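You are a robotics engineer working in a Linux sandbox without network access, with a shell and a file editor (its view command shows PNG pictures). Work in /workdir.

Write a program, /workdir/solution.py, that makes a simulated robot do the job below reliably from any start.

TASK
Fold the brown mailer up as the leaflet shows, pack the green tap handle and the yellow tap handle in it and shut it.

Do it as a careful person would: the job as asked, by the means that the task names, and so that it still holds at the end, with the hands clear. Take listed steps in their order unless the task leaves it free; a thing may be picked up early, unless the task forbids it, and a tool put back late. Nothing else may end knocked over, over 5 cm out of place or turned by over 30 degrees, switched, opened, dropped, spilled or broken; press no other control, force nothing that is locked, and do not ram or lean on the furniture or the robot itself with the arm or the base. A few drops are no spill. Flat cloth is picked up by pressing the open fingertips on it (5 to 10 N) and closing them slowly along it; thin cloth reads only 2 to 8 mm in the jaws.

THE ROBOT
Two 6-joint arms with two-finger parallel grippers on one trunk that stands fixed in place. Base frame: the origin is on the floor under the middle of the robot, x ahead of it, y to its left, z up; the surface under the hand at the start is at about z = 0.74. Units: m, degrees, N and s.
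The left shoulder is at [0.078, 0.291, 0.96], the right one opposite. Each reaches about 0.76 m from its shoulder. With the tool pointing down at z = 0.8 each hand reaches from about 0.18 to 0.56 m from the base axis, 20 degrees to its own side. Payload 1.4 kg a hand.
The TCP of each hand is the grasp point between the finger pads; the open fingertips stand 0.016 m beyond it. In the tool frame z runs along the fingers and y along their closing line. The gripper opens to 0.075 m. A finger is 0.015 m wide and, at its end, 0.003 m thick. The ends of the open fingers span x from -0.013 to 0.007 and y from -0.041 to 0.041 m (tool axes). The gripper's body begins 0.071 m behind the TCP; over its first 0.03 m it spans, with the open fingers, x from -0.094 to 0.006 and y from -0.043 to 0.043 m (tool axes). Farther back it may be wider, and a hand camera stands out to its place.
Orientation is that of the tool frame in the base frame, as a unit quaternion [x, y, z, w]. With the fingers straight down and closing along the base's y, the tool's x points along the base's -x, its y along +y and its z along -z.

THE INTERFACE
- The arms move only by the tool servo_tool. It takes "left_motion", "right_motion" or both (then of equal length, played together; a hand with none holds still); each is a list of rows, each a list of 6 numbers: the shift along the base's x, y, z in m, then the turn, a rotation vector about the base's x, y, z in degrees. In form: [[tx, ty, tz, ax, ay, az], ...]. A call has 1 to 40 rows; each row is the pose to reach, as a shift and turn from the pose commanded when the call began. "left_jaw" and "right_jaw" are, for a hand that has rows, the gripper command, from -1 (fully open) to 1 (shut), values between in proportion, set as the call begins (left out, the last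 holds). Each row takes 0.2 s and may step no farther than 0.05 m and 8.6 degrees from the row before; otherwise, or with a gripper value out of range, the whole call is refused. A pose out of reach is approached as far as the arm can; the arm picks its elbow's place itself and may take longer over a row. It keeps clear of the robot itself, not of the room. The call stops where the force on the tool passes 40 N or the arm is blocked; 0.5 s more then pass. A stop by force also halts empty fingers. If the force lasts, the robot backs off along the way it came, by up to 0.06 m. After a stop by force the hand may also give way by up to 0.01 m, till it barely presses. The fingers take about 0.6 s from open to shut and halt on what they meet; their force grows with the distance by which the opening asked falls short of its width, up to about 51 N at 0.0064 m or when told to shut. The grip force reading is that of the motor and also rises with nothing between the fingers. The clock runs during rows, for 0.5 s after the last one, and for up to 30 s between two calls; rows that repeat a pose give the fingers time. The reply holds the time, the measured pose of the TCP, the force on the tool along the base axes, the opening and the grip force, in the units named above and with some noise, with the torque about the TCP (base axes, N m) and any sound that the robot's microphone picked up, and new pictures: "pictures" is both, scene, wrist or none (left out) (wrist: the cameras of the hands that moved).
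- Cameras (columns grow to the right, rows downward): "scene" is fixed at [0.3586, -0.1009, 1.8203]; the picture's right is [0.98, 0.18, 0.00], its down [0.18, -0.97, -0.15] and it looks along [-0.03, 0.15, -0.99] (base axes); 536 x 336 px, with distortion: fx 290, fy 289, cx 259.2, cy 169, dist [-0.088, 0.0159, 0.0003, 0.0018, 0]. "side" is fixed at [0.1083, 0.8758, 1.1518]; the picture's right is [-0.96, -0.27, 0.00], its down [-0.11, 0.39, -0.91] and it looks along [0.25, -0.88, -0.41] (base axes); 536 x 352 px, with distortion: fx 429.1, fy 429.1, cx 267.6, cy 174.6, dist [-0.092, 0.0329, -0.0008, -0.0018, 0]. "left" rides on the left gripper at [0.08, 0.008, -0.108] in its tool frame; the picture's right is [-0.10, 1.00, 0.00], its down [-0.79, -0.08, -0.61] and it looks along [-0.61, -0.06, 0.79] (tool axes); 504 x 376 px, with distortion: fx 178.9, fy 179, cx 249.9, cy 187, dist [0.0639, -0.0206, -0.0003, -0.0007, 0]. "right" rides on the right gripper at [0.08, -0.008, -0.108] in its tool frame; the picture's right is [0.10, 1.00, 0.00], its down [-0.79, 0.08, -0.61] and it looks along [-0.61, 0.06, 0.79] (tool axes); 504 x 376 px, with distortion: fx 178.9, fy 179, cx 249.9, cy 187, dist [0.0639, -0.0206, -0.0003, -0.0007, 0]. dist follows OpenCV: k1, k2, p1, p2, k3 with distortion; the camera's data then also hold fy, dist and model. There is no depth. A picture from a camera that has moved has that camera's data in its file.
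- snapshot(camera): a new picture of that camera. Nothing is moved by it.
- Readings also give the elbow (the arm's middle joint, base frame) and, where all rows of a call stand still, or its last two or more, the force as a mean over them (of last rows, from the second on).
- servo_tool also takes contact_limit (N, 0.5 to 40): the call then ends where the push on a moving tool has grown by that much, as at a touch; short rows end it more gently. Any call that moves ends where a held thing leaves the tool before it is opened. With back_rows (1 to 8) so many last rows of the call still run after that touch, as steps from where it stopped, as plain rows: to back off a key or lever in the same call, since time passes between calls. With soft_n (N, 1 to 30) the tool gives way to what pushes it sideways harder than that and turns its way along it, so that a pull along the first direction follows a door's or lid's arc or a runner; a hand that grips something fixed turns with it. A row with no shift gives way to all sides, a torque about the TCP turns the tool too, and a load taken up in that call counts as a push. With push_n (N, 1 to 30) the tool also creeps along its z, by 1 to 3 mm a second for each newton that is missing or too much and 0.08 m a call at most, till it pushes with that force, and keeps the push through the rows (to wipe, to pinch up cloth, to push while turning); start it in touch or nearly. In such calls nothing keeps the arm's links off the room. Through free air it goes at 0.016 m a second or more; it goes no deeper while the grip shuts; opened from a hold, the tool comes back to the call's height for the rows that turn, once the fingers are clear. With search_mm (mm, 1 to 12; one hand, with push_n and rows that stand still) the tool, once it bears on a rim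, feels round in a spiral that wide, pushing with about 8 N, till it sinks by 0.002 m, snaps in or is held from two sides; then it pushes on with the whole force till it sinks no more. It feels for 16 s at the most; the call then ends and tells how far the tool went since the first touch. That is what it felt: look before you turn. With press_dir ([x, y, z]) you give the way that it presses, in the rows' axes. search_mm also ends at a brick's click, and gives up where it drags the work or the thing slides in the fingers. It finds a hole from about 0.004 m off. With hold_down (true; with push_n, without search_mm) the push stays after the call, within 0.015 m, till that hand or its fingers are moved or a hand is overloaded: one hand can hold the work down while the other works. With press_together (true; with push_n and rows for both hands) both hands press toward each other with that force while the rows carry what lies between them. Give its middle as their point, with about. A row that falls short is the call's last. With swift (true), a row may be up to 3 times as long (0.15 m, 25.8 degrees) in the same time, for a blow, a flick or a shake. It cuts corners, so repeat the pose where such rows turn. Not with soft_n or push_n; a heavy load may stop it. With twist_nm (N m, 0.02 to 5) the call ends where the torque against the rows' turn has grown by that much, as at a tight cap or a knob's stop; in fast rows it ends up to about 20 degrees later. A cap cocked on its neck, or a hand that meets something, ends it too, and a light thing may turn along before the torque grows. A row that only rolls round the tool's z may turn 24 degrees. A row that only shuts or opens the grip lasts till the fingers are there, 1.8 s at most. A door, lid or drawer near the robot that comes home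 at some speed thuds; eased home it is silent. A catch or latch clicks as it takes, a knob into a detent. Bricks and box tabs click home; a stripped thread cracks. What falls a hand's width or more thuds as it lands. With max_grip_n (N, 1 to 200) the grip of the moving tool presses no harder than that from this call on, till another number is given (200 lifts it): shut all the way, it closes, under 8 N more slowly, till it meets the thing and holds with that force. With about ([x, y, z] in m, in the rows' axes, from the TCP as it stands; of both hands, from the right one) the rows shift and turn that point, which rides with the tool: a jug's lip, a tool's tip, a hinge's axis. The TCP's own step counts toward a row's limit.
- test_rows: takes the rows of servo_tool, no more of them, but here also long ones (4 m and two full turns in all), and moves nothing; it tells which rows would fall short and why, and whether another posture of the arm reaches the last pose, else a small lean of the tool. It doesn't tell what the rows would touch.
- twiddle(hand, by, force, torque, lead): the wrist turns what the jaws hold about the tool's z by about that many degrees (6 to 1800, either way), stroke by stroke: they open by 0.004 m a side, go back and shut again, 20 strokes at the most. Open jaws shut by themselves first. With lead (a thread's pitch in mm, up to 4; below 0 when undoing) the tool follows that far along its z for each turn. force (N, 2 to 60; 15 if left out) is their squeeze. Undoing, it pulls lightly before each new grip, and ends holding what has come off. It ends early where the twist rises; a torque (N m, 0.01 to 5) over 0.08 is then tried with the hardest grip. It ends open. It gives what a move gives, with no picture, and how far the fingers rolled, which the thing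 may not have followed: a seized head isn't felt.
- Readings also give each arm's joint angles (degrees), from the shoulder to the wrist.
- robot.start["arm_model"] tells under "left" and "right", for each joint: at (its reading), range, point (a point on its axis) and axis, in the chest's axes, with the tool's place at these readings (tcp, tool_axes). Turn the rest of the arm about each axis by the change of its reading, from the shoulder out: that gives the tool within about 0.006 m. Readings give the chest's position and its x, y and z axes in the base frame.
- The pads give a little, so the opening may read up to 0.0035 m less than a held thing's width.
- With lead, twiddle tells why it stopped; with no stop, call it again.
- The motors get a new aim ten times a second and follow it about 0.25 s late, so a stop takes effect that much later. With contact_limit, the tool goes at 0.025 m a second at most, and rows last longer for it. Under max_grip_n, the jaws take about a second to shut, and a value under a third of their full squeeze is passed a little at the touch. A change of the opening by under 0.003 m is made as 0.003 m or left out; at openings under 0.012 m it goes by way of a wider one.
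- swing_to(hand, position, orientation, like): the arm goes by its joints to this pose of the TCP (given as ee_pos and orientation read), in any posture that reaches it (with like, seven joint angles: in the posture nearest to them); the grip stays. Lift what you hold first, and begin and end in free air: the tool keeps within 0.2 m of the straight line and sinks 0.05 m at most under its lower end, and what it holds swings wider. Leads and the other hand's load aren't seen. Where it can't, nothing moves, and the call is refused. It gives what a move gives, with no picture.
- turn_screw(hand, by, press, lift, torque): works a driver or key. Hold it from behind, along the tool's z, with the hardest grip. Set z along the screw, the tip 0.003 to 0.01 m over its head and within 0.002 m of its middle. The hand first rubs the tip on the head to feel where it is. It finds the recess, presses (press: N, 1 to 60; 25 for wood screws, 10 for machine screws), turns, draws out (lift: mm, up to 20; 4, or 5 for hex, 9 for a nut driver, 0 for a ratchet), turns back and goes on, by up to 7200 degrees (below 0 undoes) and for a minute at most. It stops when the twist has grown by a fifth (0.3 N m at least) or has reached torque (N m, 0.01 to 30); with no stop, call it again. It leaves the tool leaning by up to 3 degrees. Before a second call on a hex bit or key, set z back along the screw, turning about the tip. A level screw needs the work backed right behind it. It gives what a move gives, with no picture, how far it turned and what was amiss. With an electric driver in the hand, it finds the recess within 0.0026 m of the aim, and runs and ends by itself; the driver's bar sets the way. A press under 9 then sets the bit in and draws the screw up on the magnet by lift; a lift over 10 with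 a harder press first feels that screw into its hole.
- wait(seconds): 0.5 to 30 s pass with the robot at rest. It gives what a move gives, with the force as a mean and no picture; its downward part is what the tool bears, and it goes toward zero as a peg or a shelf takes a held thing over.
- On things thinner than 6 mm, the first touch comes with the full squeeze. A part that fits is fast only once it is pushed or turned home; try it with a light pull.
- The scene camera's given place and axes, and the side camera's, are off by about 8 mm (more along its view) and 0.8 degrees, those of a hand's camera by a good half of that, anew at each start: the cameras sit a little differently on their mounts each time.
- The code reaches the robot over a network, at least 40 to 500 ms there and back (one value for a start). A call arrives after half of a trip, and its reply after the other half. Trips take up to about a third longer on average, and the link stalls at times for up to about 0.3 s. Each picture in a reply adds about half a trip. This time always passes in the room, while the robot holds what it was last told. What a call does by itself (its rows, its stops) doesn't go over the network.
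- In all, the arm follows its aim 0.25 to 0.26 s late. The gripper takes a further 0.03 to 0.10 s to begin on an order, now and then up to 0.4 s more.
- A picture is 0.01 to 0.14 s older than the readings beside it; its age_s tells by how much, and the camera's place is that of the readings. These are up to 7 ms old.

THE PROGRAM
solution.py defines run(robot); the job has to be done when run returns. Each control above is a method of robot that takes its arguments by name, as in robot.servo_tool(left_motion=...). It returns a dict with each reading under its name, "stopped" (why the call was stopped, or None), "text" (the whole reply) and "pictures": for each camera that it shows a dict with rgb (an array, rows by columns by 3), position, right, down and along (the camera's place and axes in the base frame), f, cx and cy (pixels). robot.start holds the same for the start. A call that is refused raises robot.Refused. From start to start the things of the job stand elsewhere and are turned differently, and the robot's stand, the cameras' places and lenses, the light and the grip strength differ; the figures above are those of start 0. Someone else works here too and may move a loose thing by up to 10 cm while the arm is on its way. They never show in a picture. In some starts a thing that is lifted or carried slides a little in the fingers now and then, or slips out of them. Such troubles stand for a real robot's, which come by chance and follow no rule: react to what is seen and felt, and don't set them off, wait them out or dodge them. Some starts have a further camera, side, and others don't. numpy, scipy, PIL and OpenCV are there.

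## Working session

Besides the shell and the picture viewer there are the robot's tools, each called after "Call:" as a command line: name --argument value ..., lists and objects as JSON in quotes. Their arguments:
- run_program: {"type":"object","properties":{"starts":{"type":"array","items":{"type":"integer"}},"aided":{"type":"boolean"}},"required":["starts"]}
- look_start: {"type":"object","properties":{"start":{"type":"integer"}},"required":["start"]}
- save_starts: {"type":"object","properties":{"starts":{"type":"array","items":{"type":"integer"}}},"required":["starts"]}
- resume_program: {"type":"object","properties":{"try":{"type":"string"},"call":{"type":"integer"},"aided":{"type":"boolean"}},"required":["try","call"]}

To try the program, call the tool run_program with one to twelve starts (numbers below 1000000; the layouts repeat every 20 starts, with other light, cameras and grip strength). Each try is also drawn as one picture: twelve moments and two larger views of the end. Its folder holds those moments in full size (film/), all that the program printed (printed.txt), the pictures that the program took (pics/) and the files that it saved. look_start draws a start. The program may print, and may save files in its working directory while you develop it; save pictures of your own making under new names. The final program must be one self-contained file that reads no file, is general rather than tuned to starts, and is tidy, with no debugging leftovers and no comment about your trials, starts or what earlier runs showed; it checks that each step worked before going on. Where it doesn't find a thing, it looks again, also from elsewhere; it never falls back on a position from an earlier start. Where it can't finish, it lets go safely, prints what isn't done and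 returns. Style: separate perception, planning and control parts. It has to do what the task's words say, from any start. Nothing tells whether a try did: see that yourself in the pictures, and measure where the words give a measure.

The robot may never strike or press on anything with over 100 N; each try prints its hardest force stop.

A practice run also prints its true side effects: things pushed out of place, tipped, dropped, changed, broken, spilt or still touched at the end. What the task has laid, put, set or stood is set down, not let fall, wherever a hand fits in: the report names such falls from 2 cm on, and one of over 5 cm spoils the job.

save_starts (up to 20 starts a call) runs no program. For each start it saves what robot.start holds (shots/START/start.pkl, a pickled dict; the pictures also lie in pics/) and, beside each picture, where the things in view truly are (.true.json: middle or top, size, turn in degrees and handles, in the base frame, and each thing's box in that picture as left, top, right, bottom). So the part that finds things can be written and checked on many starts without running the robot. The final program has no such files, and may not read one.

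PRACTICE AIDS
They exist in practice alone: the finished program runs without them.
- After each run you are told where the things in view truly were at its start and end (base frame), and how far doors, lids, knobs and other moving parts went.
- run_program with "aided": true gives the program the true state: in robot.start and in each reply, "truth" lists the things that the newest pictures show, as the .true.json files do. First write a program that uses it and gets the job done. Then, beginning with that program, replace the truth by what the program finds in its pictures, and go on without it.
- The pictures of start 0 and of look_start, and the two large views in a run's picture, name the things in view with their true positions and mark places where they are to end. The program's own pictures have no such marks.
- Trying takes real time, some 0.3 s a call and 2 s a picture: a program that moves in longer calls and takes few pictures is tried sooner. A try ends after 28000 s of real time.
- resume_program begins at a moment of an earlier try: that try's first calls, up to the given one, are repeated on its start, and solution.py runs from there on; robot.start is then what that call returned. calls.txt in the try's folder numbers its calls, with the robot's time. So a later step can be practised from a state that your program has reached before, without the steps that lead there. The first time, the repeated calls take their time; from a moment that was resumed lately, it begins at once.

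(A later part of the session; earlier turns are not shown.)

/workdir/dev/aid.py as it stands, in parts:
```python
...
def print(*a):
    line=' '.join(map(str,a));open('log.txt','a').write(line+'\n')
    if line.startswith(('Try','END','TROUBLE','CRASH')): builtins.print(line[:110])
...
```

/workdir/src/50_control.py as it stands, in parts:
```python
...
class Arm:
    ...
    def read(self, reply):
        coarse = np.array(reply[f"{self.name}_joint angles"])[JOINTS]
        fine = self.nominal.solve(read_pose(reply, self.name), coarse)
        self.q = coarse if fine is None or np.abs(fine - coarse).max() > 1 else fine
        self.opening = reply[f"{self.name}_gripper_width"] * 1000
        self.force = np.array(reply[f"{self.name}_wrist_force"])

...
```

View /workdir/runs/112_start416/film.png

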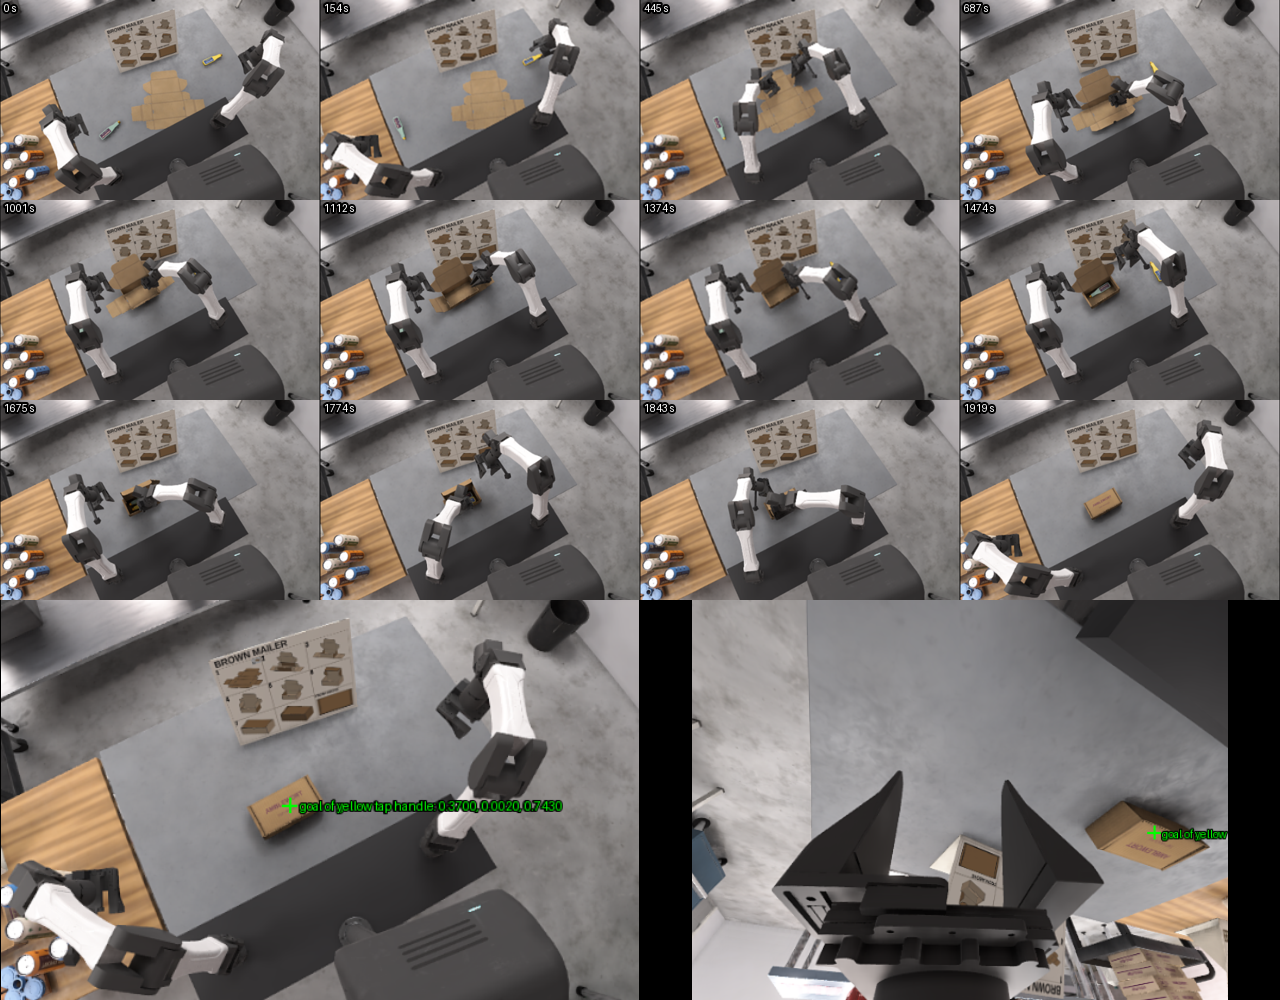

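```bash
cd /workdir; cat src/[1-5]*.py > /tmp/p.py; cat > dev/unused.py <<'E'
import ast,re,sys,collections
src=open(sys.argv[1]).read();t=ast.parse(src)
defs=[]
for n in t.body:
    if isinstance(n,(ast.FunctionDef,ast.ClassDef)): defs.append(n.name)
    if isinstance(n,ast.ClassDef): defs+= [m.name for m in n.body if isinstance(m,ast.FunctionDef)]
    if isinstance(n,ast.Assign):
        for x in n.targets: defs+=[y.id for y in ast.walk(x) if isinstance(y,ast.Name) and isinstance(y.ctx,ast.Store)]
    if isinstance(n,(ast.Import,ast.ImportFrom)): defs+=[(a.asname or a.name) for a in n.names]
use=collections.Counter()
for n in ast.walk(t):
    if isinstance(n,ast.Name) and isinstance(n.ctx,ast.Load): use[n.id]+=1
    if isinstance(n,ast.Attribute) and isinstance(n.ctx,ast.Load): use[n.attr]+=1
print('unused',[d for d in defs if not use[d] and not d.startswith('__')])
top=[d for n in t.body if isinstance(n,(ast.FunctionDef,ast.ClassDef)) for d in [n.name]]
print('twice',[d for d,c in collections.Counter(top).items() if c>1])
for f in ast.walk(t):
    if isinstance(f,ast.FunctionDef):
        L={n.id for n in ast.walk(f) if isinstance(n,ast.Name) and isinstance(n.ctx,ast.Load)}
        S={n.id for n in ast.walk(f) if isinstance(n,ast.Name) and isinstance(n.ctx,ast.Store)}|{a.arg for a in f.args.args}
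        u=[x for x in S-L if x not in('_','self')]
        if u: print(f.name,f.lineno,u)
attrs={n.attr for n in ast.walk(t) if isinstance(n,ast.Attribute) and isinstance(n.ctx,ast.Store)}
print('attrs',[a for a in attrs if not use[a]])
print('long',[i+1 for i,l in enumerate(src.split('\n')) if len(l)>120])
E
python3 dev/unused.py /tmp/p.py; cat src/10_geometry.py src/20_kinematics.py
```

```text
unused ['project', 'run']
twice []
offsets 834 ['k']
attrs []
long [877, 916, 1140, 1151, 1160, 1161, 1285, 1363, 1425, 1486, 1786, 2060, 2108, 2118, 2133, 2138, 2139, 2221, 2242, 2409, 2516]
import re
from contextlib import suppress
from copy import copy
from functools import cached_property, lru_cache

import cv2
import numpy as np
from scipy.ndimage import gaussian_filter1d, map_coordinates
from scipy.optimize import least_squares
from scipy.sparse.csgraph import dijkstra
from scipy.spatial import ConvexHull, cKDTree


class Trouble(Exception):
    """A step cannot be done or did not work."""


class Unreachable(Trouble):
    """An arm cannot get to a pose."""


# ======================================================================================
# Geometry: lengths in mm, angles in degrees, poses as 4 x 4 matrices
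# ======================================================================================

HANDS = ("left", "right")
SIDE = {"left": 1, "right": -1}
OTHER = {"left": "right", "right": "left"}
TABLE_Z = 740.0


def sin(angle):
    return np.sin(np.radians(angle))


def cos(angle):
    return np.cos(np.radians(angle))


def wrap(angle):
    return (angle + 180.0) % 360.0 - 180.0


def unit(v):
    v = np.asarray(v, float)
    return v / (np.linalg.norm(v, axis=-1, keepdims=True) + 1e-12)


def rotation(vector):
    """Rotation matrix of a rotation vector."""
    return cv2.Rodrigues(np.radians(np.asarray(vector, float)))[0]


def rotation_vector(matrix):
    m = matrix[:3, :3]
    v = np.array([m[2, 1] - m[1, 2], m[0, 2] - m[2, 0], m[1, 0] - m[0, 1]]) / 2
    s, c = np.linalg.norm(v), (np.trace(m) - 1) / 2
    if c < -0.99:
        return np.degrees(cv2.Rodrigues(np.ascontiguousarray(m))[0].ravel())
    return np.degrees(v * (np.arctan2(s, c) / s if s > 1e-9 else 1.0))


def pose(matrix=None, position=(0, 0, 0)):
    t = np.eye(4)
    if matrix is not None:
        t[:3, :3] = matrix
    t[:3, 3] = position
    return t


def planar(x, y, yaw, z=TABLE_Z):
    return pose(rotation([0, 0, yaw]), (x, y, z))


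def yaw_of(t):
    return np.degrees(np.arctan2(t[1, 0], t[0, 0]))


def place_of(t):
    return np.array([t[0, 3], t[1, 3], yaw_of(t)])


def turn_about(point, vector):
    r = rotation(vector)
    return pose(r, point - r @ point)


def inverse(t):
    return pose(t[:3, :3].T, -t[:3, :3].T @ t[:3, 3])


def apart(a, b):
    """About how far the rim of a large thing goes between two places on the table."""
    return np.linalg.norm(place_of(inverse(a) @ b) * (1, 1, 4))


def carry(t, points):
    return np.asarray(points, float) @ t[:3, :3].T + t[:3, 3]


def axes(z, x):
    """Tool axes with the fingers along z and the flat side of the fingers toward x."""
    z = unit(z)
    x = unit(np.asarray(x, float) - z * np.dot(x, z))
    return np.stack([x, np.cross(z, x), z], axis=1)


# ======================================================================================
# The mailer. Its frame: origin on the table under the middle of the floor panel,
# x toward the lid, y along the long side, z up.
# ======================================================================================

CARD = 3.0
FRONT_X, BACK_X, LID_X, TUCK_X, BLANK_END = -51.5, 51.5, 112.6, 212.2, 266.5
EAR_Y, WING_Y, OUTER_Y, TOP_Y, INNER_Y, RIM_Y = 99.9, 91.9, 103.3, 164.3, 171.1, 230.0
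FRONT_EDGE = -113.0
CUT, FOLD = True, False


def mailer_panels():
    """name: (parent, point on the crease, axis of the crease, outline), parents first."""
    def whole(half, closing):
        back = [(x, -y, half[i - 1][2] if i else closing) for i, (x, y, _) in enumerate(half)]
        return half + back[::-1]

    panels = {
        "floor": (None, None, None, whole([(FRONT_X, OUTER_Y, FOLD), (BACK_X, OUTER_Y, FOLD)], FOLD)),
        "front": ("floor", (FRONT_X, 0), (0, 1), whole(
            [(-102.5, 2, CUT), (-104, 5.5, CUT), (-107.5, 9.3, CUT), (FRONT_EDGE, 11, CUT),
             (FRONT_EDGE, EAR_Y, FOLD), (FRONT_X, EAR_Y, FOLD)], CUT)),
        "back": ("floor", (BACK_X, 0), (0, -1), whole([(BACK_X, EAR_Y, FOLD), (LID_X, EAR_Y, FOLD)], FOLD)),
        "lid": ("back", (LID_X, 0), (0, -1), whole([(LID_X, WING_Y, FOLD), (TUCK_X, WING_Y, FOLD)], FOLD)),
        "tuck": ("lid", (TUCK_X, 0), (0, -1), whole(
            [(TUCK_X, 88.5, CUT), (248, 88.5, CUT), (256, 85, CUT), (263, 78, CUT), (BLANK_END, 68, CUT)], FOLD)),
    }
    sided = {
        "front ear": ("front", EAR_Y, [(-111.5, EAR_Y, CUT), (-111, 123, CUT), (-96, 146, CUT), (-58, 146, CUT),
                                       (-55, 143, CUT), (-55, EAR_Y, FOLD)]),
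        "back ear": ("back", EAR_Y, [(55, EAR_Y, CUT), (55, 143, CUT), (58, 146, CUT), (95, 146, CUT),
                                     (109.5, 124, CUT), (110.5, EAR_Y, FOLD)]),
        "wing": ("lid", WING_Y, [(115, WING_Y, CUT), (116, 101, CUT), (120, 112, CUT), (127, 122, CUT),
                                 (137, 131, CUT), (147, 138, CUT), (157, 144, CUT), (187, 144, CUT),
                                 (205.5, WING_Y, FOLD)]),
        "outer": ("floor", OUTER_Y, [(-52.5, OUTER_Y, CUT), (-52.5, TOP_Y, FOLD), (52.5, TOP_Y, CUT),
                                     (52.5, OUTER_Y, FOLD)]),
        "top": ("outer", TOP_Y, [(-48.5, TOP_Y, CUT), (-48.3, INNER_Y, FOLD), (48.3, INNER_Y, CUT),
                                 (48.5, TOP_Y, FOLD)]),
        "inner": ("top", INNER_Y, [(-48.3, INNER_Y, CUT), (-46, RIM_Y, CUT), (-10, RIM_Y, CUT), (-9, 233.5, CUT),
                                   (9, 233.5, CUT), (10, RIM_Y, CUT), (46, RIM_Y, CUT), (48.3, INNER_Y, FOLD)]),
    }
    for hand, s in SIDE.items():
        for name, (parent, y, outline) in sided.items():
            parent = parent if parent in panels else f"{hand} {parent}"
            panels[f"{hand} {name}"] = (parent, (0, s * y), (s, 0), [(u, s * v, cut) for u, v, cut in outline])
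    return panels


PANELS = mailer_panels()


def panel_poses(folds):
    """Where each panel is in the mailer's frame, as a move from its place in the flat blank."""
    poses = {}
    for name, (parent, point, axis, _) in PANELS.items():
        if parent is None:
            poses[name] = np.eye(4)
        else:
            poses[name] = poses[parent] @ turn_about(np.array([*point, CARD / 2]),
                                                     np.array([*axis, 0.0]) * folds.get(name, 0.0))
    return poses


def fill(corners, spacing):
    """Points all over a polygon, and along its sides."""
    corners = np.array([c[:2] for c in corners], np.float32)
    grid = np.stack(np.meshgrid(*map(np.arange, corners.min(axis=0), corners.max(axis=0), [spacing] * 2)), axis=-1)
    points = [p for p in grid.reshape(-1, 2) if cv2.pointPolygonTest(corners, tuple(map(float, p)), False) > 0]
    for a, b in zip(corners, np.roll(corners, -1, axis=0)):
        points += list(np.linspace(a, b, int(np.linalg.norm(b - a) / spacing) + 1, endpoint=False))
    return np.array(points)


def at_height(points, z):
    return np.c_[points, np.full(len(points), z)]


def lattice(xs, ys):
    return np.stack(np.meshgrid(xs, ys), axis=-1).reshape(-1, 2)


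PANEL_POINTS = {name: at_height(fill(panel[3], 5.0), CARD / 2) for name, panel in PANELS.items()}


def mailer_points(folds):
    return np.vstack([carry(t, PANEL_POINTS[name]) for name, t in panel_poses(folds).items()])


# ======================================================================================
# A tap handle. Its frame: origin on the table under its middle, x toward the paddle's end.
# The leaflet. Its frame: origin at the middle of its foot, x the way that it leans.
# ======================================================================================

HANDLES = {"green": "left", "yellow": "right"}
HANDLE_TOP, HANDLE_WIDTH = 18.0, 35.0
HANDLE_PROFILE = np.array([(-75, 8), (-61, 8), (-60, 9.5), (-29, 9.8), (-1, 17), (68, 19), (75, 14)])
HANDLE_OUTLINE = np.vstack([HANDLE_PROFILE, HANDLE_PROFILE[::-1] * [1, -1]])
HANDLE_POINTS = np.vstack([at_height(fill(HANDLE_OUTLINE, 8.0), z) for z in (0, HANDLE_TOP)])
LEAFLET_WIDTH, LEAFLET_LENGTH, LEAFLET_LEAN = 420.0, 297.0, 25.0
TABLE_DEPTH = 487.0  # from the leaflet's foot to the near edge


def on_leaflet(points):
    """Points given by their way up the leaflet and across it."""
    return np.c_[points[:, 0] * sin(LEAFLET_LEAN), points[:, 1], points[:, 0] * cos(LEAFLET_LEAN)]


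LEAFLET_POINTS = on_leaflet(lattice(np.linspace(0, LEAFLET_LENGTH, 31), np.linspace(-0.5, 0.5, 43) * LEAFLET_WIDTH))


# ======================================================================================
# Kinematics
# ======================================================================================

JOINTS = [0, 1, 3, 4, 5, 6]
TIP_Z = 16.0
TIP = np.array([0.0, 0.0, TIP_Z])
LEEWAY = 8.0
JAW_SPAN = 75.0
LEAST_ELBOW = 20.0  # the arm is straight at 14 degrees


class Chain:
    """An arm's kinematics, from the model that the robot gives of itself."""

    def __init__(self, model, chest):
        self.rest = np.array(model["at"])[JOINTS]
        self.limits = np.array(model["range"], float)[JOINTS]
        self.limits[2, 0] = LEAST_ELBOW
        self.points = carry(chest, np.array(model["point"])[JOINTS] * 1000)
        self.axes = unit(np.array(model["axis"])[JOINTS]) @ chest[:3, :3].T
        x, _, z = model["tool_axes"]
        self.tool = chest @ pose(axes(z, x), np.array(model["tcp"]) * 1000)

    def corrected(self, offsets):
        """The chain of an arm whose joints truly stand so far beyond their readings."""
        chain = copy(self)
        chain.rest = self.rest - offsets
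        return chain

    def joints(self, q):
        """The tool's pose, and a point on each joint's axis and that axis."""
        r, t = np.eye(3), np.zeros(3)
        points, directions = np.empty((6, 3)), np.empty((6, 3))
        for i in range(6):
            points[i], directions[i] = r @ self.points[i] + t, r @ self.axes[i]
            r = r @ rotation(self.axes[i] * (q[i] - self.rest[i]))
            t = points[i] - r @ self.points[i]
        return pose(r, t) @ self.tool, points, directions

    def forward(self, q):
        return self.joints(q)[0]

    def jacobian(self, q, point=(0, 0, 0)):
        """Shift (mm) of a point of the tool and turn (radians) for a radian of each joint."""
        tool, points, directions = self.joints(q)
        return tool, np.vstack([np.cross(directions, carry(tool, point) - points).T, directions.T])

    def weight(self, q):
        """Roughly the torque (N mm) that the arm's weight puts on each joint."""
        tool, points, directions = self.joints(q)
        middles = np.array([(points[1] + points[2]) / 2, (points[2] + points[3]) / 2, points[4],
                            carry(tool, (-30, 0, -100))])
        borne = np.arange(6)[:, None] <= [1, 2, 3, 5]
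        return (np.cross(directions[:, None], middles - points[:, None])[..., 2] * borne) @ [-13.7, -9.8, -4.9, -7.8]

    def solve(self, target, seed):
        """Joint angles near the seed that give this pose, or None."""
        q = np.array(seed, float)
        weight = np.array([1, 1, 1, 200, 200, 200.0])
        for _ in range(40):
            tool, jacobian = self.jacobian(q)
            error = weight * np.r_[target[:3, 3] - tool[:3, 3],
                                   np.radians(rotation_vector(target[:3, :3] @ tool[:3, :3].T))]
            if np.abs(error).max() < 0.01:
                return q
            a = jacobian * weight[:, None]
            step = np.degrees(np.linalg.solve(a.T @ a + np.eye(6), a.T @ error))
            q += step * min(1.0, 20.0 / np.abs(step).max())
        return None

    def reach(self, target, seed, leeway=0.0):
        """Joint angles near the seed and within the limits that give this pose, or None.
        At a limit the fingertips keep their place, and the tool may be turned by the leeway."""
        def errors(q):
            tool = self.forward(q)
            return np.r_[5 * (carry(tool, TIP) - carry(target, TIP)), rotation_vector(target @ inverse(tool))]

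        q = self.solve(target, seed)
        if q is not None and self.margin(q) > 2:
            return q
        if leeway:
            low, high = (self.limits + [2, -2]).T
            fit = least_squares(errors, np.clip(seed, low + 0.1, high - 0.1), bounds=(low, high), max_nfev=30)
            return fit.x if np.linalg.norm(fit.fun) < leeway else None

    def posture(self, target, seed, leeway=0.0):
        """Any joint angles within the limits that give this pose, or None."""
        seeds = (seed, self.rest, seed * [0, 1, 1, 0, 1, 0])
        found = (self.reach(target, start, allowed) for allowed in (0.0, leeway) for start in seeds)
        return next((q for q in found if q is not None), None)

    def margin(self, q):
        """Degrees that are left to the nearest joint limit."""
        return min((q - self.limits[:, 0]).min(), (self.limits[:, 1] - q).min())


def box_points(low, high, spacing=10.0):
    """Points on the faces of a box."""
    ticks = [np.linspace(a, b, max(2, int(round((b - a) / spacing)) + 1)) for a, b in zip(low, high)]
    grid = np.stack(np.meshgrid(*ticks), axis=-1).reshape(-1, 3)
    return grid[((grid == low) | (grid == high)).any(axis=1)]


def finger_points(opening):
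    """Points on the finger on the tool's +y side, in the tool's frame."""
    profile = np.array([(16, -4, 2.3), (0, -19, 4.9), (-10, -29, 6.8), (-30, -50, 14), (-40, -68, 18.5),
                        (-50, -94, 23), (-58, -94, 24)])
    points = []
    for z in np.r_[np.arange(16, -10, -3.0), np.arange(-10, -59, -6.0)]:
        heel, thick = (np.interp(-z, -profile[:, 0], profile[:, k]) for k in (1, 2))
        for x in np.linspace(heel, 7, int((7 - heel) / (3 if z > -10 else 7)) + 2):
            points += [(x, opening / 2 + t, z) for t in (0, thick)]
    return np.array(points)


@lru_cache
def hand_parts(opening):
    """Points on each of the gripper's parts, in the tool's frame: fingers, body, motors, camera."""
    angles, heights = lattice(np.arange(0, 360, 20), np.arange(-190, -85, 10)).T
    finger = finger_points(opening)
    return [finger, finger * [1, -1, 1], box_points((-94, -43, -88), (6, 43, -58)),
            np.c_[-44 + 30 * cos(angles), 30 * sin(angles), heights],
            box_points((-10, -12, -122), (70, 12, -106)), box_points((68, -20, -122), (94, 20, -95))]


def hand_cloud(opening):
    return np.vstack(hand_parts(round(opening)))


def link_balls(chain, q):
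    """Middles and radii of balls that cover the arm's links and wrist motors."""
    _, points, directions = chain.joints(q)
    middles = [*np.linspace(points[1], points[2], 8), *np.linspace(points[2], points[3], 10),
               points[3] + 15 * directions[3], points[3] - 15 * directions[3],
               *(points[4] + reach * directions[4] for reach in (-40, -15, 10, 32))]
    return np.array(middles), np.array([45.0] * 8 + [40.0] * 12 + [38.0] * 4)


BALL = unit(box_points((-1, -1, -1), (1, 1, 1), 0.4))


def arm_parts(chain, q, opening):
    """Points on each of an arm's parts, in the base frame."""
    middles, radii = link_balls(chain, q)
    balls = middles[:, None] + radii[:, None, None] * BALL
    return ([carry(chain.forward(q), part) for part in hand_parts(round(opening))]
            + [link.reshape(-1, 3) for link in np.split(balls, [8, 20])])


def trunk_distance(points):
    """Distance from the space that the robot keeps free before its trunk."""
    beyond = np.stack([points[:, 0] - 165.0, points[:, 2] - 915.0, np.abs(points[:, 1]) - 450.0], axis=1)
    return np.linalg.norm(np.maximum(beyond, 0), axis=1) + np.minimum(beyond.max(axis=1), 0)


HAND_CORNERS = hand_cloud(JAW_SPAN)[ConvexHull(hand_cloud(JAW_SPAN)).vertices]


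def trunk_gap(chain, q):
    middles, radii = link_balls(chain, q)
    return min(trunk_distance(carry(chain.forward(q), HAND_CORNERS)).min(), (trunk_distance(middles) - radii)[8:].min())
```

```bash
cd /workdir; cat src/40_planning.py src/45_routes.py; sed -n 1,200p src/47_moves.py
```

```text
# ======================================================================================
# Planning
# ======================================================================================

UP = np.array([0.0, 0.0, 1.0])
DOWN = np.diag([-1.0, 1.0, -1.0])


class Step:
    """A pose of the tool, and the force with which the fingertips are to push there."""

    def __init__(self, tool, push=(0, 0, 0)):
        self.pose = tool
        self.push = np.asarray(push, float)


def as_step(step):
    return step if isinstance(step, Step) else Step(step)


def placed(matrix, position, across=0.0, along=1.5):
    """The pose of a tool with these axes that has a point level with its fingertips at a position."""
    return pose(matrix, np.asarray(position, float) - matrix @ [along, across, TIP_Z])


def shifted(t, shift):
    return pose(None, shift) @ t


def raised(step, height):
    return Step(shifted(step.pose, height * UP), step.push)


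def drawn_back(t, distance):
    return t @ pose(None, (0, 0, -distance))


def row_count(a, b, speed, spin, point=TIP):
    shift = np.linalg.norm(carry(b, point) - carry(a, point))
    turn = np.linalg.norm(rotation_vector(b[:3, :3] @ a[:3, :3].T))
    return max(1, int(np.ceil(max(shift / speed, turn / spin) - 1e-6)))


def subdivide(start, path, speed, spin):
    """The path in steps of one row, with the fingertips on straight lines."""
    steps = []
    for end in map(as_step, path):
        count = max(row_count(start.pose, end.pose, speed, spin),
                    int(np.ceil(np.linalg.norm(end.push - start.push) / 3 - 1e-6)))
        a, b = carry(start.pose, TIP), carry(end.pose, TIP)
        turn = rotation_vector(end.pose[:3, :3] @ start.pose[:3, :3].T)
        for share in np.arange(1, count + 1) / count:
            steps.append(Step(placed(rotation(turn * share) @ start.pose[:3, :3], a + (b - a) * share, along=0),
                              start.push + (end.push - start.push) * share))
        start = end
    return steps


def between(keys, spacing):
    """Rows of numbers, filled in evenly so that the first column changes by no more than the spacing."""
    keys = np.array(keys, float)
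    rows = [keys[0]]
    for a, b in zip(keys, keys[1:]):
        rows += list(np.linspace(a, b, int(np.ceil(abs(b[0] - a[0]) / spacing + 1e-6)) + 1)[1:])
    return rows


DETOURS = [(0, 0, 60), (0, 0, 130), (0, 70, 20), (0, 80, 90), (0, 160, 60), (0, 150, 150), (-70, 0, 120),
           (-70, 120, 120), (60, 80, 120)]


class Router:
    """Finds a way for one arm through free air, past some things and the other arm."""

    def __init__(self, chain, side, opening, things, other):
        self.chain, self.side = chain, side
        cloud = hand_cloud(opening)
        self.cloud = cloud[np.unique(np.round(cloud / 9), axis=0, return_index=True)[1]]
        self.trees = cKDTree(things), cKDTree(other)

    def gaps(self, q):
        """The gaps to the things, the other arm, the table and the trunk."""
        hand = carry(self.chain.forward(q), self.cloud)
        middles, radii = (part[8:] for part in link_balls(self.chain, q))
        gaps = [min(tree.query(hand, distance_upper_bound=45)[0].min(),
                    (tree.query(middles, distance_upper_bound=90)[0] - radii).min()) for tree in self.trees]
        return np.array(gaps + [min(distance(hand).min(), (distance(middles) - radii).min())
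                                for distance in (lambda p: p[:, 2] - TABLE_Z, trunk_distance)])

    def marks(self, q):
        return carry(self.chain.forward(q), [TIP, (90, 0, -110), (-94, 0, -60), (-44, 0, -200)])

    def span(self, a, b):
        """About how far the hand goes between two postures."""
        return max(np.linalg.norm(self.marks(a) - self.marks(b), axis=1).max(), 2.0 * np.abs(a - b).max())

    def stops(self, q):
        """Postures near this one that may lead round an obstacle."""
        tool = self.chain.forward(q)
        poses = [tool @ pose(None, (0, 0, -50))] + [shifted(tool, np.multiply(d, (1, self.side, 1))) for d in DETOURS]
        return [s for s in (self.chain.solve(t, q) for t in poses) if s is not None and self.chain.margin(s) > 8]

    def route(self, start, end, room):
        """Postures from start to end, the ends left out. Less room is asked for near an end that has less."""
        ends = [(self.marks(q), self.gaps(q)) for q in (start, end)]

        def clear(q):
            marks = self.marks(q)
            need = np.min([gaps - 3 + 0.25 * np.linalg.norm(marks - at, axis=1).max() for at, gaps in ends], axis=0)
            return np.all(self.gaps(q) >= np.minimum(need, room * np.array([1, 1, 1, 0.5])))

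        def open_between(a, b):
            line = np.linspace(a, b, int(self.span(a, b) / 10) + 2)[1:-1]
            return all(map(clear, line[2::5])) and all(map(clear, line))

        if open_between(start, end):
            return []
        rest = self.chain.solve(placed(DOWN, (360, 330 * self.side, TABLE_Z + 200)), self.chain.rest)
        nodes = [start, end] + list(filter(clear, self.stops(start) + self.stops(end)
                                           + self.stops((start + end) / 2) + [rest]))
        costs = np.array([[self.span(a, b) + 40 for b in nodes] for a in nodes])
        checked = set()
        while True:
            before = dijkstra(costs, indices=1, return_predecessors=True)[1]
            if before[0] < 0:
                return None
            way = [0]
            while way[-1] != 1:
                way.append(before[way[-1]])
            for i, j in zip(way, way[1:]):
                if (i, j) not in checked and not open_between(nodes[i], nodes[j]):
                    costs[i, j] = costs[j, i] = np.inf
                    break
                checked.add((i, j))
            else:
                return [nodes[i] for i in way[1:-1]]

    def allows(self, seed, tools, margin=6.0):
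        """Whether the arm can go through these poses of the tool, well within its range and clear of the things."""
        q = self.chain.posture(tools[0], seed)
        for tool in tools:
            q = None if q is None else self.chain.solve(tool, q)
            if q is None or self.chain.margin(q) < margin or np.any(self.gaps(q) < [15, 15, 0, 8]):
                return False
        return True

    def plan(self, start, target):
        """Tool poses that lead from a posture to the target."""
        end = self.chain.posture(target, start, LEEWAY)
        for room in () if end is None else (28.0, 18.0, 10.0):
            stops = self.route(start, end, room)
            if stops is not None:
                stops = [start] + stops + [end]
                return [self.chain.forward(q) for a, b in zip(stops, stops[1:])
                        for q in np.linspace(a, b, int(self.span(a, b) / 30) + 2)[1:]]
        raise Unreachable("an arm has no free way to where it has to go")


# Moves at the mailer are planned in its frame for the left hand, and mirrored for the right one.
MIRROR = {"left": np.eye(4), "right": np.diag([1.0, -1.0, 1.0, 1.0])}
BOX = {"back": 90.0, "front": 90.0, **{f"{hand} {name}": angle for hand in HANDS for name, angle in (
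    ("outer", 90.0), ("top", 88.0), ("inner", 91.0), ("front ear", 90.0), ("back ear", 90.0))}}


def leaning(out, back=0.0, spin=0.0):
    """Axes of a tool that points down, is spun (90 puts its camera outboard) and leans outward and to the lid."""
    return rotation([-out, back, 0]) @ rotation([0, 0, -spin]) @ DOWN


def touching(lean, point, direction=-UP, force=0.0, clear=0.0):
    """The step at which shut fingers push on a surface at this point, or stand clear of it."""
    matrix, direction = leaning(*lean), unit(direction)
    lead = np.abs(direction @ matrix[:, :2]) @ [5.5, 2.3] + clear
    return Step(placed(matrix, np.subtract(point, direction * lead)), direction * force)


def pushing(panel, folds, spot, lean, force=0.0, clear=0.0):
    """The step at which shut fingers push on a panel's outer face, at a spot of the flat blank."""
    t = panel_poses(folds)[panel]
    return touching(lean, carry(t, [*spot, 0]), t[:3, 2], force, clear)


def aside(hand):
    """A pose in the base frame in which a hand is out of the way."""
    return placed(leaning(0, 0, 20 * SIDE[hand]), (280, 520 * SIDE[hand], TABLE_Z + 220))


def searching(hand):
    """Poses in the base frame from which a hand's camera sees its side of the table."""
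    return [aside(hand)] + [placed(leaning(0, back), (x, y * SIDE[hand], TABLE_Z + 230))
                            for x, y, back in ((400, 420, -25), (400, 180, -25), (290, 300, -25), (290, 240, 0))]


def lookout(hand, place):
    """A pose in the base frame from which a hand's camera sees all of the mailer."""
    return placed(leaning(25 * SIDE[hand]),
                  (np.clip(place[0, 3] + 30, 340, 450), np.clip(place[1, 3], -60, 60) + 170 * SIDE[hand], TABLE_Z + 175))


# Looks at the flat blank: the lean, then the place of the fingertips.
CALIBRATION_LOOKS = [placed(leaning(*look[:3]), look[3:]) for look in (
    (25, 0, 0, 30, 170, 175), (0, -25, -20, 60, 130, 110), (5, -10, 0, 30, 190, 75), (45, -10, 0, 50, 170, 75),
    (35, 20, 30, 70, 90, 90), (0, -5, 50, 40, 30, 100), (30, -30, 85, 0, 60, 85), (10, 0, 100, 60, 90, 120),
    (40, 0, 90, 20, 40, 100), (35, 0, -50, 40, 100, 120))]

# Ways to hold the mailer down: the lean, the spot, the force and the opening.
HOLDS = {"lid": ((40, 0, 90), (160, 15, CARD), 20, JAW_SPAN), "front wall": ((28, -6, 90), (-75, 10, CARD), 16, 0),
         "floor's front": ((30, -20, 90), (-32, -10, CARD), 18, 0), "floor's back": ((25, -5, 90), (24, 20, CARD), 18, 0),
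         "floor's side": ((35, 0, 90), (0, 55, CARD), 18, 0), "side's top": ((0, -8, 90), (0, 100, 65), 16, 0)}


def poking(hand, points):
    """Ways for shut fingers to go along points on the table, the upright ones first.
    Fingers that point the way they go would dig in."""
    x, y, _ = points.mean(axis=0) - (80, 290 * SIDE[hand], 0)
    outward = (unit(np.diff(points[:-1], axis=0)) @ unit((x, y, 0))).max()
    return [[placed(rotation([0, 0, np.degrees(np.arctan2(y, x))]) @ leaning(0, -lean, spin), point) for point in points]
            for lean in sorted(range(-28, 50, 7), key=abs) if outward * sin(lean) < 0.15 for spin in (90 * SIDE[hand], -90 * SIDE[hand])]


BLANK_POINTS = mailer_points({})[::5] * [1, 1, 0]
BLANK_MIDDLE = BLANK_POINTS.mean(axis=0)
FRICTION_RADIUS = np.linalg.norm(BLANK_POINTS - BLANK_MIDDLE, axis=1).mean()
# Spots on straight edges of the flat blank, and the ways into the card from there.
EDGE_SPOTS = np.array([[(x, y * s, 0), (u, v * s, 0)] for s in (1, -1) for x, y, u, v in (
    (235, 88.5, 0, -1), (172, 144, 0, -1), (28, RIM_Y, 0, -1), (-28, RIM_Y, 0, -1), (-77, 146, 0, -1),
    (47, 205, -1, 0), (-47, 205, 1, 0), (BLANK_END, 15, -1, 0), (BLANK_END, 55, -1, 0),
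    (FRONT_EDGE, 30, 1, 0), (FRONT_EDGE, 90, 1, 0))], float)


def nudges(place, goal, fits):
    """Pushes on the flat blank's edge that keep it in places where it fits, the most useful ones first:
    the points of the fingertip and where the blank ends. It turns about a point beyond its middle."""
    found = []
    for spot, inward in EDGE_SPOTS:
        lever = np.cross(spot - BLANK_MIDDLE, inward)[2]
        pivot = BLANK_MIDDLE + np.cross(UP, inward) * FRICTION_RADIUS ** 2 / lever
        stride = turn_about(pivot, np.degrees(15 * lever / (lever ** 2 + FRICTION_RADIUS ** 2)) * UP)
        end, points = place, [carry(place, spot - 22 * inward), carry(place, spot - 4 * inward)]
        while len(points) < 14 and fits(end @ stride):
            end = end @ stride
            points.append(carry(end, spot - 4 * inward))
            found.append((np.array(points + [carry(end, spot - 12 * inward)]), end))
    centre = pose(None, BLANK_MIDDLE)
    return sorted(found, key=lambda nudge: apart(nudge[1] @ centre, goal @ centre))


SLIDING_TOLERANCES = np.array([7.0, 16.0, 2.5])


def pushing_spots(motion, flat):
    """Two spots at the card's edge, each after the one beside it at which the fingertip comes down.
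    In the notches beside the wings, the fingertips cage the flat blank; else they push on the side flaps."""
    if flat:
        return np.array([[(120, 135 * s, 0), (114, 113 * s, 0)] for s in (1, -1)])
    speeds = np.array([carry(motion, (0, 205 * s, 0))[0] for s in (1, -1)])
    return np.array([[(x * way, 205 * s, 0) for x in (60.7, 49.7)]
                     for s, way in zip((1, -1), np.where(speeds + 0.4 * speeds[::-1] > 0, -1, 1))])


def sliding(place, goal, flat):
    """Steps in the base frame for both hands, which push the card to a goal by its edges.
    The first step and the last one are beside the card."""
    start, change = place_of(place), place_of(goal) - place_of(place)
    places = [planar(*(start + share * change))
              for share in np.linspace(0, 1, int((np.linalg.norm(change[:2]) + 2.5 * abs(change[2])) / 7) + 3)]
    paths = {}
    for (hand, side), (beside, spot) in zip(SIDE.items(), pushing_spots(inverse(places[0]) @ places[1], flat)):
        points = np.array([carry(place, beside), *(carry(t, spot) for t in places), carry(goal, beside)])
        back = -np.clip((points[:, 0].max() - 400) / 6, 0, 32)
        ways = np.diff(points, axis=0, prepend=points[:1])
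        paths[hand] = [Step(touching(((14 if flat else 6) * side, back, 90 * side - yaw_of(t)), point).pose,
                            1.2 * way / max(np.linalg.norm(way), 1.5) - 2.5 * UP)
                       for point, t, way in zip(points, (place, *places, goal), ways)]
    return paths


FLICK_OPENING = 58.0


class Flap:
    """A flat flap that a fingertip flicks up by its edge, so that the fingers can then scoop it up."""

    def __init__(self, panel, edge, flick_x, flick_lean, scoop_x, scoop_lean, scoop_opening, scoop_height, scoop_depth):
        self.panel, self.edge, self.flick_x, self.flick_lean = panel, edge, flick_x, flick_lean
        self.scoop_x, self.scoop_lean, self.opening = scoop_x, scoop_lean, scoop_opening
        self.height, self.depth = scoop_height, scoop_depth

    def nail(self, beyond, z, push=(0, 0, 0), roll=0.0):
        """The open hand with its outboard fingertip so far beyond the edge."""
        return Step(placed(rotation([roll, 0, 0]) @ leaning(*self.flick_lean), (self.flick_x, self.edge + beyond, z),
                           FLICK_OPENING / 2, 5), push)

    def rim(self, hand, folds):
        """How far out and how high the flap's edge is."""
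        return np.abs(carry(panel_poses(folds)[f"{hand} {self.panel}"], (self.scoop_x, self.edge * SIDE[hand], 0))[1:])

    def scooping(self, y, z):
        """Poses of the leaning hand that take the edge between its fingers."""
        low = max(self.height, z - 0.55 * self.opening * sin(self.scoop_lean[0]))
        return [placed(leaning(*self.scoop_lean), (self.scoop_x, y + beyond, low + above), self.opening / 2)
                for beyond, above in ((26, 27), (20, 9), (16, 0), (-self.depth, 0))]


class Wing(Flap):
    def __init__(self):
        super().__init__("wing", 144.0, 169, (12, -16), 169, (50, 0), 30, 3, 8)
        self.grasp = placed(leaning(50), (self.scoop_x, WING_Y + 28 * cos(40), CARD / 2 + 28 * sin(40)))

    def flick(self, z, force):
        length = self.edge - WING_Y
        arc = [self.nail((length - 3) * cos(a) - length, z + length * sin(a), (0, force * (a / 100 - 1), 0))
               for a in range(4, 41, 4)]
        return [self.nail(-4, z, (0, -3, -4)), self.nail(-3, z, (0, -force, -6))], arc


class SideFlap(Flap):
    """The outer wall, its top and the inner wall of one side."""

    def __init__(self):
        super().__init__("inner", RIM_Y, -26, (10, -18), -8, (50, -12), 36, 5, 14)
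        self.grasp = self.held(4, 38)

    def flick(self, z, force):
        """The hand rolls along with the flap, or the edge would slip off the fingertip."""
        keys = [(3, force, 4, 0), (20, force, 18, 12), (40, force - 1, 34, 21), (60, 7.5, 48, 25), (72, 7, 54, 25)]
        arc = [self.nail(62 * cos(a) - 65, z + 62 * sin(a), (0, -push * cos(way), -push * sin(way)), roll)
               for a, push, way, roll in between(keys, 4)]
        return [self.nail(-4, z, (0, -3, -4)), self.nail(-3, z, (0, -force, -6))], arc

    def held(self, outer, top):
        """The fingers pinch the inner wall."""
        t = panel_poses({"left outer": outer, "left top": top})["left inner"]
        return placed(leaning(min(90 - outer - top, 50), -12), carry(t, (self.scoop_x, INNER_Y + 34, CARD / 2)))

    def raising(self):
        return ([self.held(*key) for key in between([(8, 37), (50, 30), (92, 8)], 6)]
                + [self.held(*key) for key in between([(86, 10), (50, 25)], 6)])

    def behind(self, outer, force=0.0, clear=0.0, height=52):
        """Shut fingers push on the outer wall."""
        return pushing("left outer", {"left outer": outer}, (self.scoop_x, OUTER_Y + height), (56, -12, 0), force, clear)

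    def rolling(self):
        """Openings and steps with which the inboard finger rolls the inner wall over, while the other one keeps
        the outer wall up. It first presses close to the top, which would else stay unfolded."""
        for rolled, reach, lean, opening, force, way in (
                (28, 11, 56, 20, 2, 35), (42, 12, 52, 24, 12, 58), (68, 12, 46, 29, 14, 70), (100, 11, 38, 34, 13, 86),
                (96, 13, 38, 36, 3, 90), (88, 28, 30, 48, 2, 88), (90, 42, 18, 54, 2.5, 90), (103, 42, 10, 51, 3, 103),
                (116, 42, 5, 48, 3, 116), (128, 42, 2, 43, 3, 128), (140, 42, 0, 38, 3, 140)):
            top = min(0.77 * rolled if rolled < 45 else 0.9 * rolled, 90)
            t = panel_poses({"left outer": 90, "left top": top, "left inner": rolled - top})["left inner"]
            yield opening, Step(placed(leaning(lean, 0.15 * lean - 20), carry(t, (self.scoop_x, INNER_Y + reach, -1.2)),
                                       -opening / 2 - 1.15), (0, -force * cos(way), -force * sin(way)))
        for opening, z in ((28, 24), (19, 22)):
            yield opening, Step(self.astride(opening, z))

    def rocking(self):
```

```bash
cd /workdir; sed -n 200,422p src/47_moves.py
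```

```text
    def rocking(self):
        """Steps with which the end of the shut fingers pushes the outer wall up, comes to lie on its top
        and rocks that over."""
        return [Step(placed(leaning(lean, -10, -90), (self.scoop_x, y, z), along=-4), (0, -inward, -down))
                for lean, y, z, inward, down in ((46, 170, 36, 0, 0), (46, 135, 38, 1, 0), (48, 122, 48, 1.5, 0),
                                                 (50, 111, 58, 1.5, 0), (50, 106, 64, 2, 0), (38, 104, 64, 4, 9),
                                                 (18, 104, 64, 3, 16), (-6, 104, 64, 1, 19))]

    def astride(self, opening, z):
        return placed(leaning(0, -20), (self.scoop_x, 105 - opening / 2, z))


WING, SIDE_FLAP = Wing(), SideFlap()


def swinging(grasp, crease, angles, force=0.0):
    """Steps with which a hand that holds the wing swings all beyond the front or the back crease up."""
    return [Step(turn_about(np.array([crease, 0, CARD / 2]), (0, -a, 0)) @ grasp,
                 np.array([-sin(a), 0, cos(a)]) * force * min(a / 15, 1)) for a in angles]


def wall_steps(wall, keys, spacing=5):
    """Steps that push on a wall. A key: angle, way up the wall, y, lean (three numbers), force, clearance."""
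    x, way = (BACK_X, 1) if wall == "back" else (FRONT_X, -1)
    return [pushing(wall, {wall: k[0]}, (x + way * k[1], k[2]), k[3:6], *k[6:]) for k in between(keys, spacing)]


def back_wall_moves(angle):
    """Under the raised lid, up with it, down along its back to the wall, over with that, and back."""
    under = (angle, 178, 72, 66, -18, 16, 0, 10)
    return (wall_steps("back", [(angle, 178, 175, 62, -18, 16, 0, 10), under]),
            wall_steps("back", [under, (40, 178, 72, 66, -12, 12, 0.3, 8), (70, 178, 72, 62, 0, 12, 1.4, 4),
                                (110, 178, 74, 42, 22, 32, 1.4, 0)]),
            wall_steps("back", [(110, r, 89 - r / 12, 40, 26, 33, 250 / r, 0) for r in (150, 120, 95, 75, 57)]),
            wall_steps("back", [(110, 57, 84, 40, 26, 33, 4.5, 0), (120, 57, 84, 37, 26, 35, 7, 0),
                                (156, 56, 84, 30, 30, 35, 10, 0)], 4),
            wall_steps("back", [(146, 54, 84, 34, 30, 35, 5, 0), (125, 52, 84, 56, 24, 30, 2, 0),
                                (100, 52, 84, 72, 12, 20, 0, 0)], 4))


def front_wall_moves(angle):
    """To behind the front wall, up and over with it, and back."""
    keys = [(angle, 52, 62, 22, -34, 80, 0, 12), (60, 50, 62, 18, -38, 82, 3.5, 3), (90, 50, 62, 22, -34, 82, 5, 0),
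            (156, 50, 76, 35, -20, 88, 5.5, 0)]
    return (wall_steps("front", [(angle, 70, 62, 22, -34, 80, 0, 14)])[0],
            wall_steps("front", keys[:1] + [key for key in keys[1:] if key[0] > angle + 10]),
            wall_steps("front", [(156, 50, 76, 35, -20, 88, 2, 0), (110, 50, 72, 28, -28, 85, 1, 0),
                                 (68, 50, 66, 22, -34, 82, 0, 0)]))


# Keys for folding an ear in: its angle, the lean (three numbers), the force.
EAR_KEYS = {"back": [(-10, 54, 14, 24, 0.3), (30, 56, 8, 22, 1.3), (60, 54, -10, 22, 1.4), (90, 49, -20, 35, 1.4),
                     (125, 42, -24, 68, 1.5), (170, 26, -28, 95, 1.7)],
            "front": [(0, 28, -32, 92, 0.3), (30, 42, -28, 112, 1.3), (60, 49, -20, 120, 1.4), (90, 48, 0, 105, 1.4),
                      (125, 45, 6, 80, 1.5), (170, 28, 12, 82, 1.7)]}


def ear_moves(wall, angle):
    """To behind the ear of a wall that stands at this angle, round with it, and back.
    The fingertips push low down, so that the wall does not rise and jam the ear on the side's flap."""
    def on_ear(ear, *lean, force=0.0, clear=0.0):
        spot = (BACK_X + 14 if wall == "back" else FRONT_X - 14, EAR_Y + 36)
        return pushing(f"left {wall} ear", {wall: angle + 4 * cos(ear), f"left {wall} ear": ear}, spot, lean, force, clear)

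    keys = EAR_KEYS[wall]
    return (on_ear(*keys[0][:4], clear=16), [on_ear(*key[:4], force=key[4]) for key in between(keys, 8)],
            [on_ear(*key[:4]) for key in between(keys[:2:-1] + [(65, *keys[3][1:])], 8)])


def on_ears(front, back, force=0.0, clear=0.0):
    """The opening and the step with which the heels of the fingers lie on the top edges of the two ears on the
    hand's own side, when the walls stand at these angles."""
    a, b = (np.array([way * (BACK_X + 51 * cos(angle) - 36 * sin(angle)), EAR_Y, 51 * sin(angle) + 36 * cos(angle)])
            for way, angle in ((-1, front), (1, back)))
    x, _, z = b - a
    tool = placed(rotation([0, -np.degrees(np.arctan2(z, x)), 0]) @ leaning(44, 0, -90),
                  (a + b) / 2 + (2, 0, CARD / 2 + clear), along=-17)
    return np.hypot(x, z) - 2, Step(drawn_back(tool, -14), -force * UP)


# Ways to hold the box by a wall: the pose, and the most that the wall reads in the jaws.
WALL_GRIPS = {"near wall": (placed(leaning(16, 0, 90), (FRONT_X, 36, 46)), 4.5),
              "side wall": (SIDE_FLAP.astride(10, 28), 11.0)}


def lid_work(holder):
    """Where a hand holds the box so that the other one reaches the lid best."""
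    return planar(376, -4 * SIDE[holder], SIDE[holder])


def lid_panels(lid, tuck=0.0):
    return panel_poses({**BOX, "lid": lid, "tuck": tuck})


def on_tuck(lid, tuck, lag=0.0, x=246, clear=-CARD / 2, opening=0.0):
    """The hand at the tuck flap's side edge: it pinches it or, when open, has the rear finger behind it."""
    t = lid_panels(lid, tuck)["tuck"]
    matrix = rotation([0, -lag, 0]) @ t[:3, :3] @ axes((-cos(62), -sin(62), 0), (-sin(62), cos(62), 0))
    return placed(matrix, carry(t, (x, 62, -clear)), opening / 2 * np.sign(matrix[0, 1]))


def tuck_moves(lid):
    """To behind the tuck flap, up with the lid, and round with the flap and back."""
    hooks = [(lid, 8 - lid, 14)] + [key for key in ((-30, 36, 0), (-10, 12, 0), (0, 4, 0)) if key[0] > lid]
    return ([on_tuck(angle, 0, lag, 240, clear, 50) for angle, lag, clear in hooks], on_tuck(-5, 0, 4),
            [on_tuck(*key) for key in ((-12, 20), (-20, 45), (-28, 70), (-34, 95), (-38, 112), (-25, 88), (-10, 70),
                                       (12, 50), (0, 50), (-10, 52))])


WING_OPENING = 54.0
WING_AXES = axes((-cos(54), -sin(54), 0), (sin(54), -cos(54), 0))


def behind_wing(lid, wing, force=0.0, clear=0.0, ahead=0.0):
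    """The front finger of the open hand pushes on a wing of the upright lid. It may also pull ahead."""
    t, normal = lid_panels(lid)["lid"], np.array([0, -sin(wing), cos(wing)])
    point = np.array([156, WING_Y + 35 * cos(wing), CARD / 2 + 35 * sin(wing)])
    return Step(t @ placed(WING_AXES, point - normal * (4 + clear) - UP * (WING_OPENING / 2 + 1.2)),
                t[:3, :3] @ (normal * force + UP * ahead))


def wing_push(lid, wing, harder, pull):
    """A step on a wing's way round. The lid gives way forward and then back. Before the wing stands square,
    the fingertip has to pull ahead, or it would slide back to the crease."""
    return behind_wing(np.interp(wing, (0, 25, 60, 90, 145), (lid, 8, 6, 0, -7)), wing, min(1 + wing / 40, 3.0) + harder,
                       ahead=np.interp(wing, (45, 65, 85, 105), (0, pull, pull, 0)))


def round_wing(depth):
    """The fingers stand on both sides of the lid and the folded wing."""
    return lid_panels(0)["lid"] @ placed(WING_AXES, (154, WING_Y - 32, depth))


def backstop(force=0.0, clear=0.0):
    return pushing("back", BOX, (BACK_X + 42, 20), (46, 20, 25), force, clear)


CREASE_STIFFNESS = 3.2
TUCK_REST = 52.0
# Keys for leading the tuck flap in: the lid's angle, the flap's, and the fingertips' ways from the crease between them.
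CLASP_KEYS = [(46, 76, 46, 24), (46, 92, 42, 27), (46, 104, 38, 29), (46, 112, 35, 31), (47, 119, 33, 31)]
# Keys for pressing the lid down: its angle, the hand's lean, the force and the opening.
PRESS_KEYS = [(66, -30, 3.5, 44), (69, -22, 4, 49), (73, -15, 4.5, 55), (80, -12, 5, 60), (91, -8, 9, 60)]


def lid_spot(panel, way, lid, tuck=0.0):
    return carry(lid_panels(lid, tuck)[panel], (TUCK_X + way, -16, 0))


def over_lid(lean):
    return rotation([0, lean, 0]) @ leaning(18, 0, 90)


def on_flap(lid, tuck, force=0.0, clear=0.0):
    """The front fingertip of the open hand pushes on the tuck flap, which brings the lid down."""
    matrix = over_lid(-14)
    inward = lid_panels(lid, tuck)["tuck"][:3, 2]
    return Step(placed(matrix, lid_spot("tuck", 41, lid, tuck) - clear * inward, -31 * np.sign(matrix[0, 1])),
                force * inward)


def on_lid(lid, lean, force, opening):
    """The rear fingertip of the open hand presses the lid down."""
    matrix = over_lid(lean)
    return Step(placed(matrix, lid_spot("lid", -30, lid), opening / 2 * np.sign(matrix[0, 1])), -force * UP)


def clasping(lid, tuck, on_flap, on_top):
    """The opening and the step with which the rear fingertip holds the lid and the front one bends the tuck flap."""
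    panels, length = lid_panels(lid, tuck), TUCK_X - LID_X
    front, rear = lid_spot("tuck", on_flap, lid, tuck), lid_spot("lid", -on_top, lid)
    bending = CREASE_STIFFNESS * (tuck - TUCK_REST) / on_flap
    holding = (CREASE_STIFFNESS * (0.42 * lid + 7) - bending * (on_flap + length * cos(tuck))) / (length - on_top)
    x, _, z = rear - front
    return np.hypot(x, z), Step(placed(over_lid(-np.degrees(np.arctan2(z, x))), (front + rear) / 2),
                                bending * panels["tuck"][:3, 2] + max(holding, 0) * panels["lid"][:3, 2])


HOVER = 78 * UP
CARRY_HEIGHT = 14.0


def handle_grasps():
    """Poses of the tool in a handle's frame, the upright ones first. The fingers' heels stay off the handle."""
    return [placed(rotation([0, 0, flip]) @ rotation([0, pitch, 0]) @ DOWN, (x, 0, 5))
            for x, pitch in ((12, 0), (12, -12), (12, 12), (12, -24), (12, -34), (36, -12), (36, -34)) for flip in (0, 180)]


def fetching(hand, place):
    """Points along which a fingertip pushes a handle broadside toward its berth."""
    across = place[:3, 1] * np.sign(place[:3, 1] @ (berths(hand)[0][1] - place)[:3, 3])
    return carry(place, (8, 0, 0)) + np.outer((-48, 68, 58), across)


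def berths(hand):
    """Ways to end with a handle beside the room that the folding needs."""
    return [[planar(400, 415 * SIDE[hand], yaw, TABLE_Z + z) for z in (CARRY_HEIGHT, 0)] for yaw in (0, 180)]


def packings(hand, box):
    """Ways to end with a handle in the box: from beside it, up, over the side wall and down along a long wall."""
    x, tilt = (22, 9) if hand == "left" else (-16, -7)
    ways = []
    for yaw in (90, -90):
        inside = pose(rotation([0, -tilt, 0]), (x, 0, CARD + 2)) @ planar(0, 0, yaw, 0)
        ways.append([box @ place for place in (planar(-10, 225 * SIDE[hand], yaw, CARRY_HEIGHT),
                                               planar(-10, 225 * SIDE[hand], yaw, 82),
                                               shifted(inside, inside[:3, :3] @ HOVER), inside)])
    return ways


def carrying(place, goal):
    """Ways for a handle from its place to a goal: lifted a little and turned one way round or the other."""
    start, change = place_of(place), place_of(goal[0]) - place_of(place)
    for turn in (wrap(change[2]), wrap(change[2]) - 360 * np.sign(wrap(change[2]))):
        yield [planar(*(start + share * np.r_[change[:2], turn]), TABLE_Z + CARRY_HEIGHT)
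               for share in np.linspace(0, 1, 12, endpoint=False)] + goal


def turning(way):
    return np.abs(wrap(np.diff([yaw_of(stop) for stop in way]))).sum()
```

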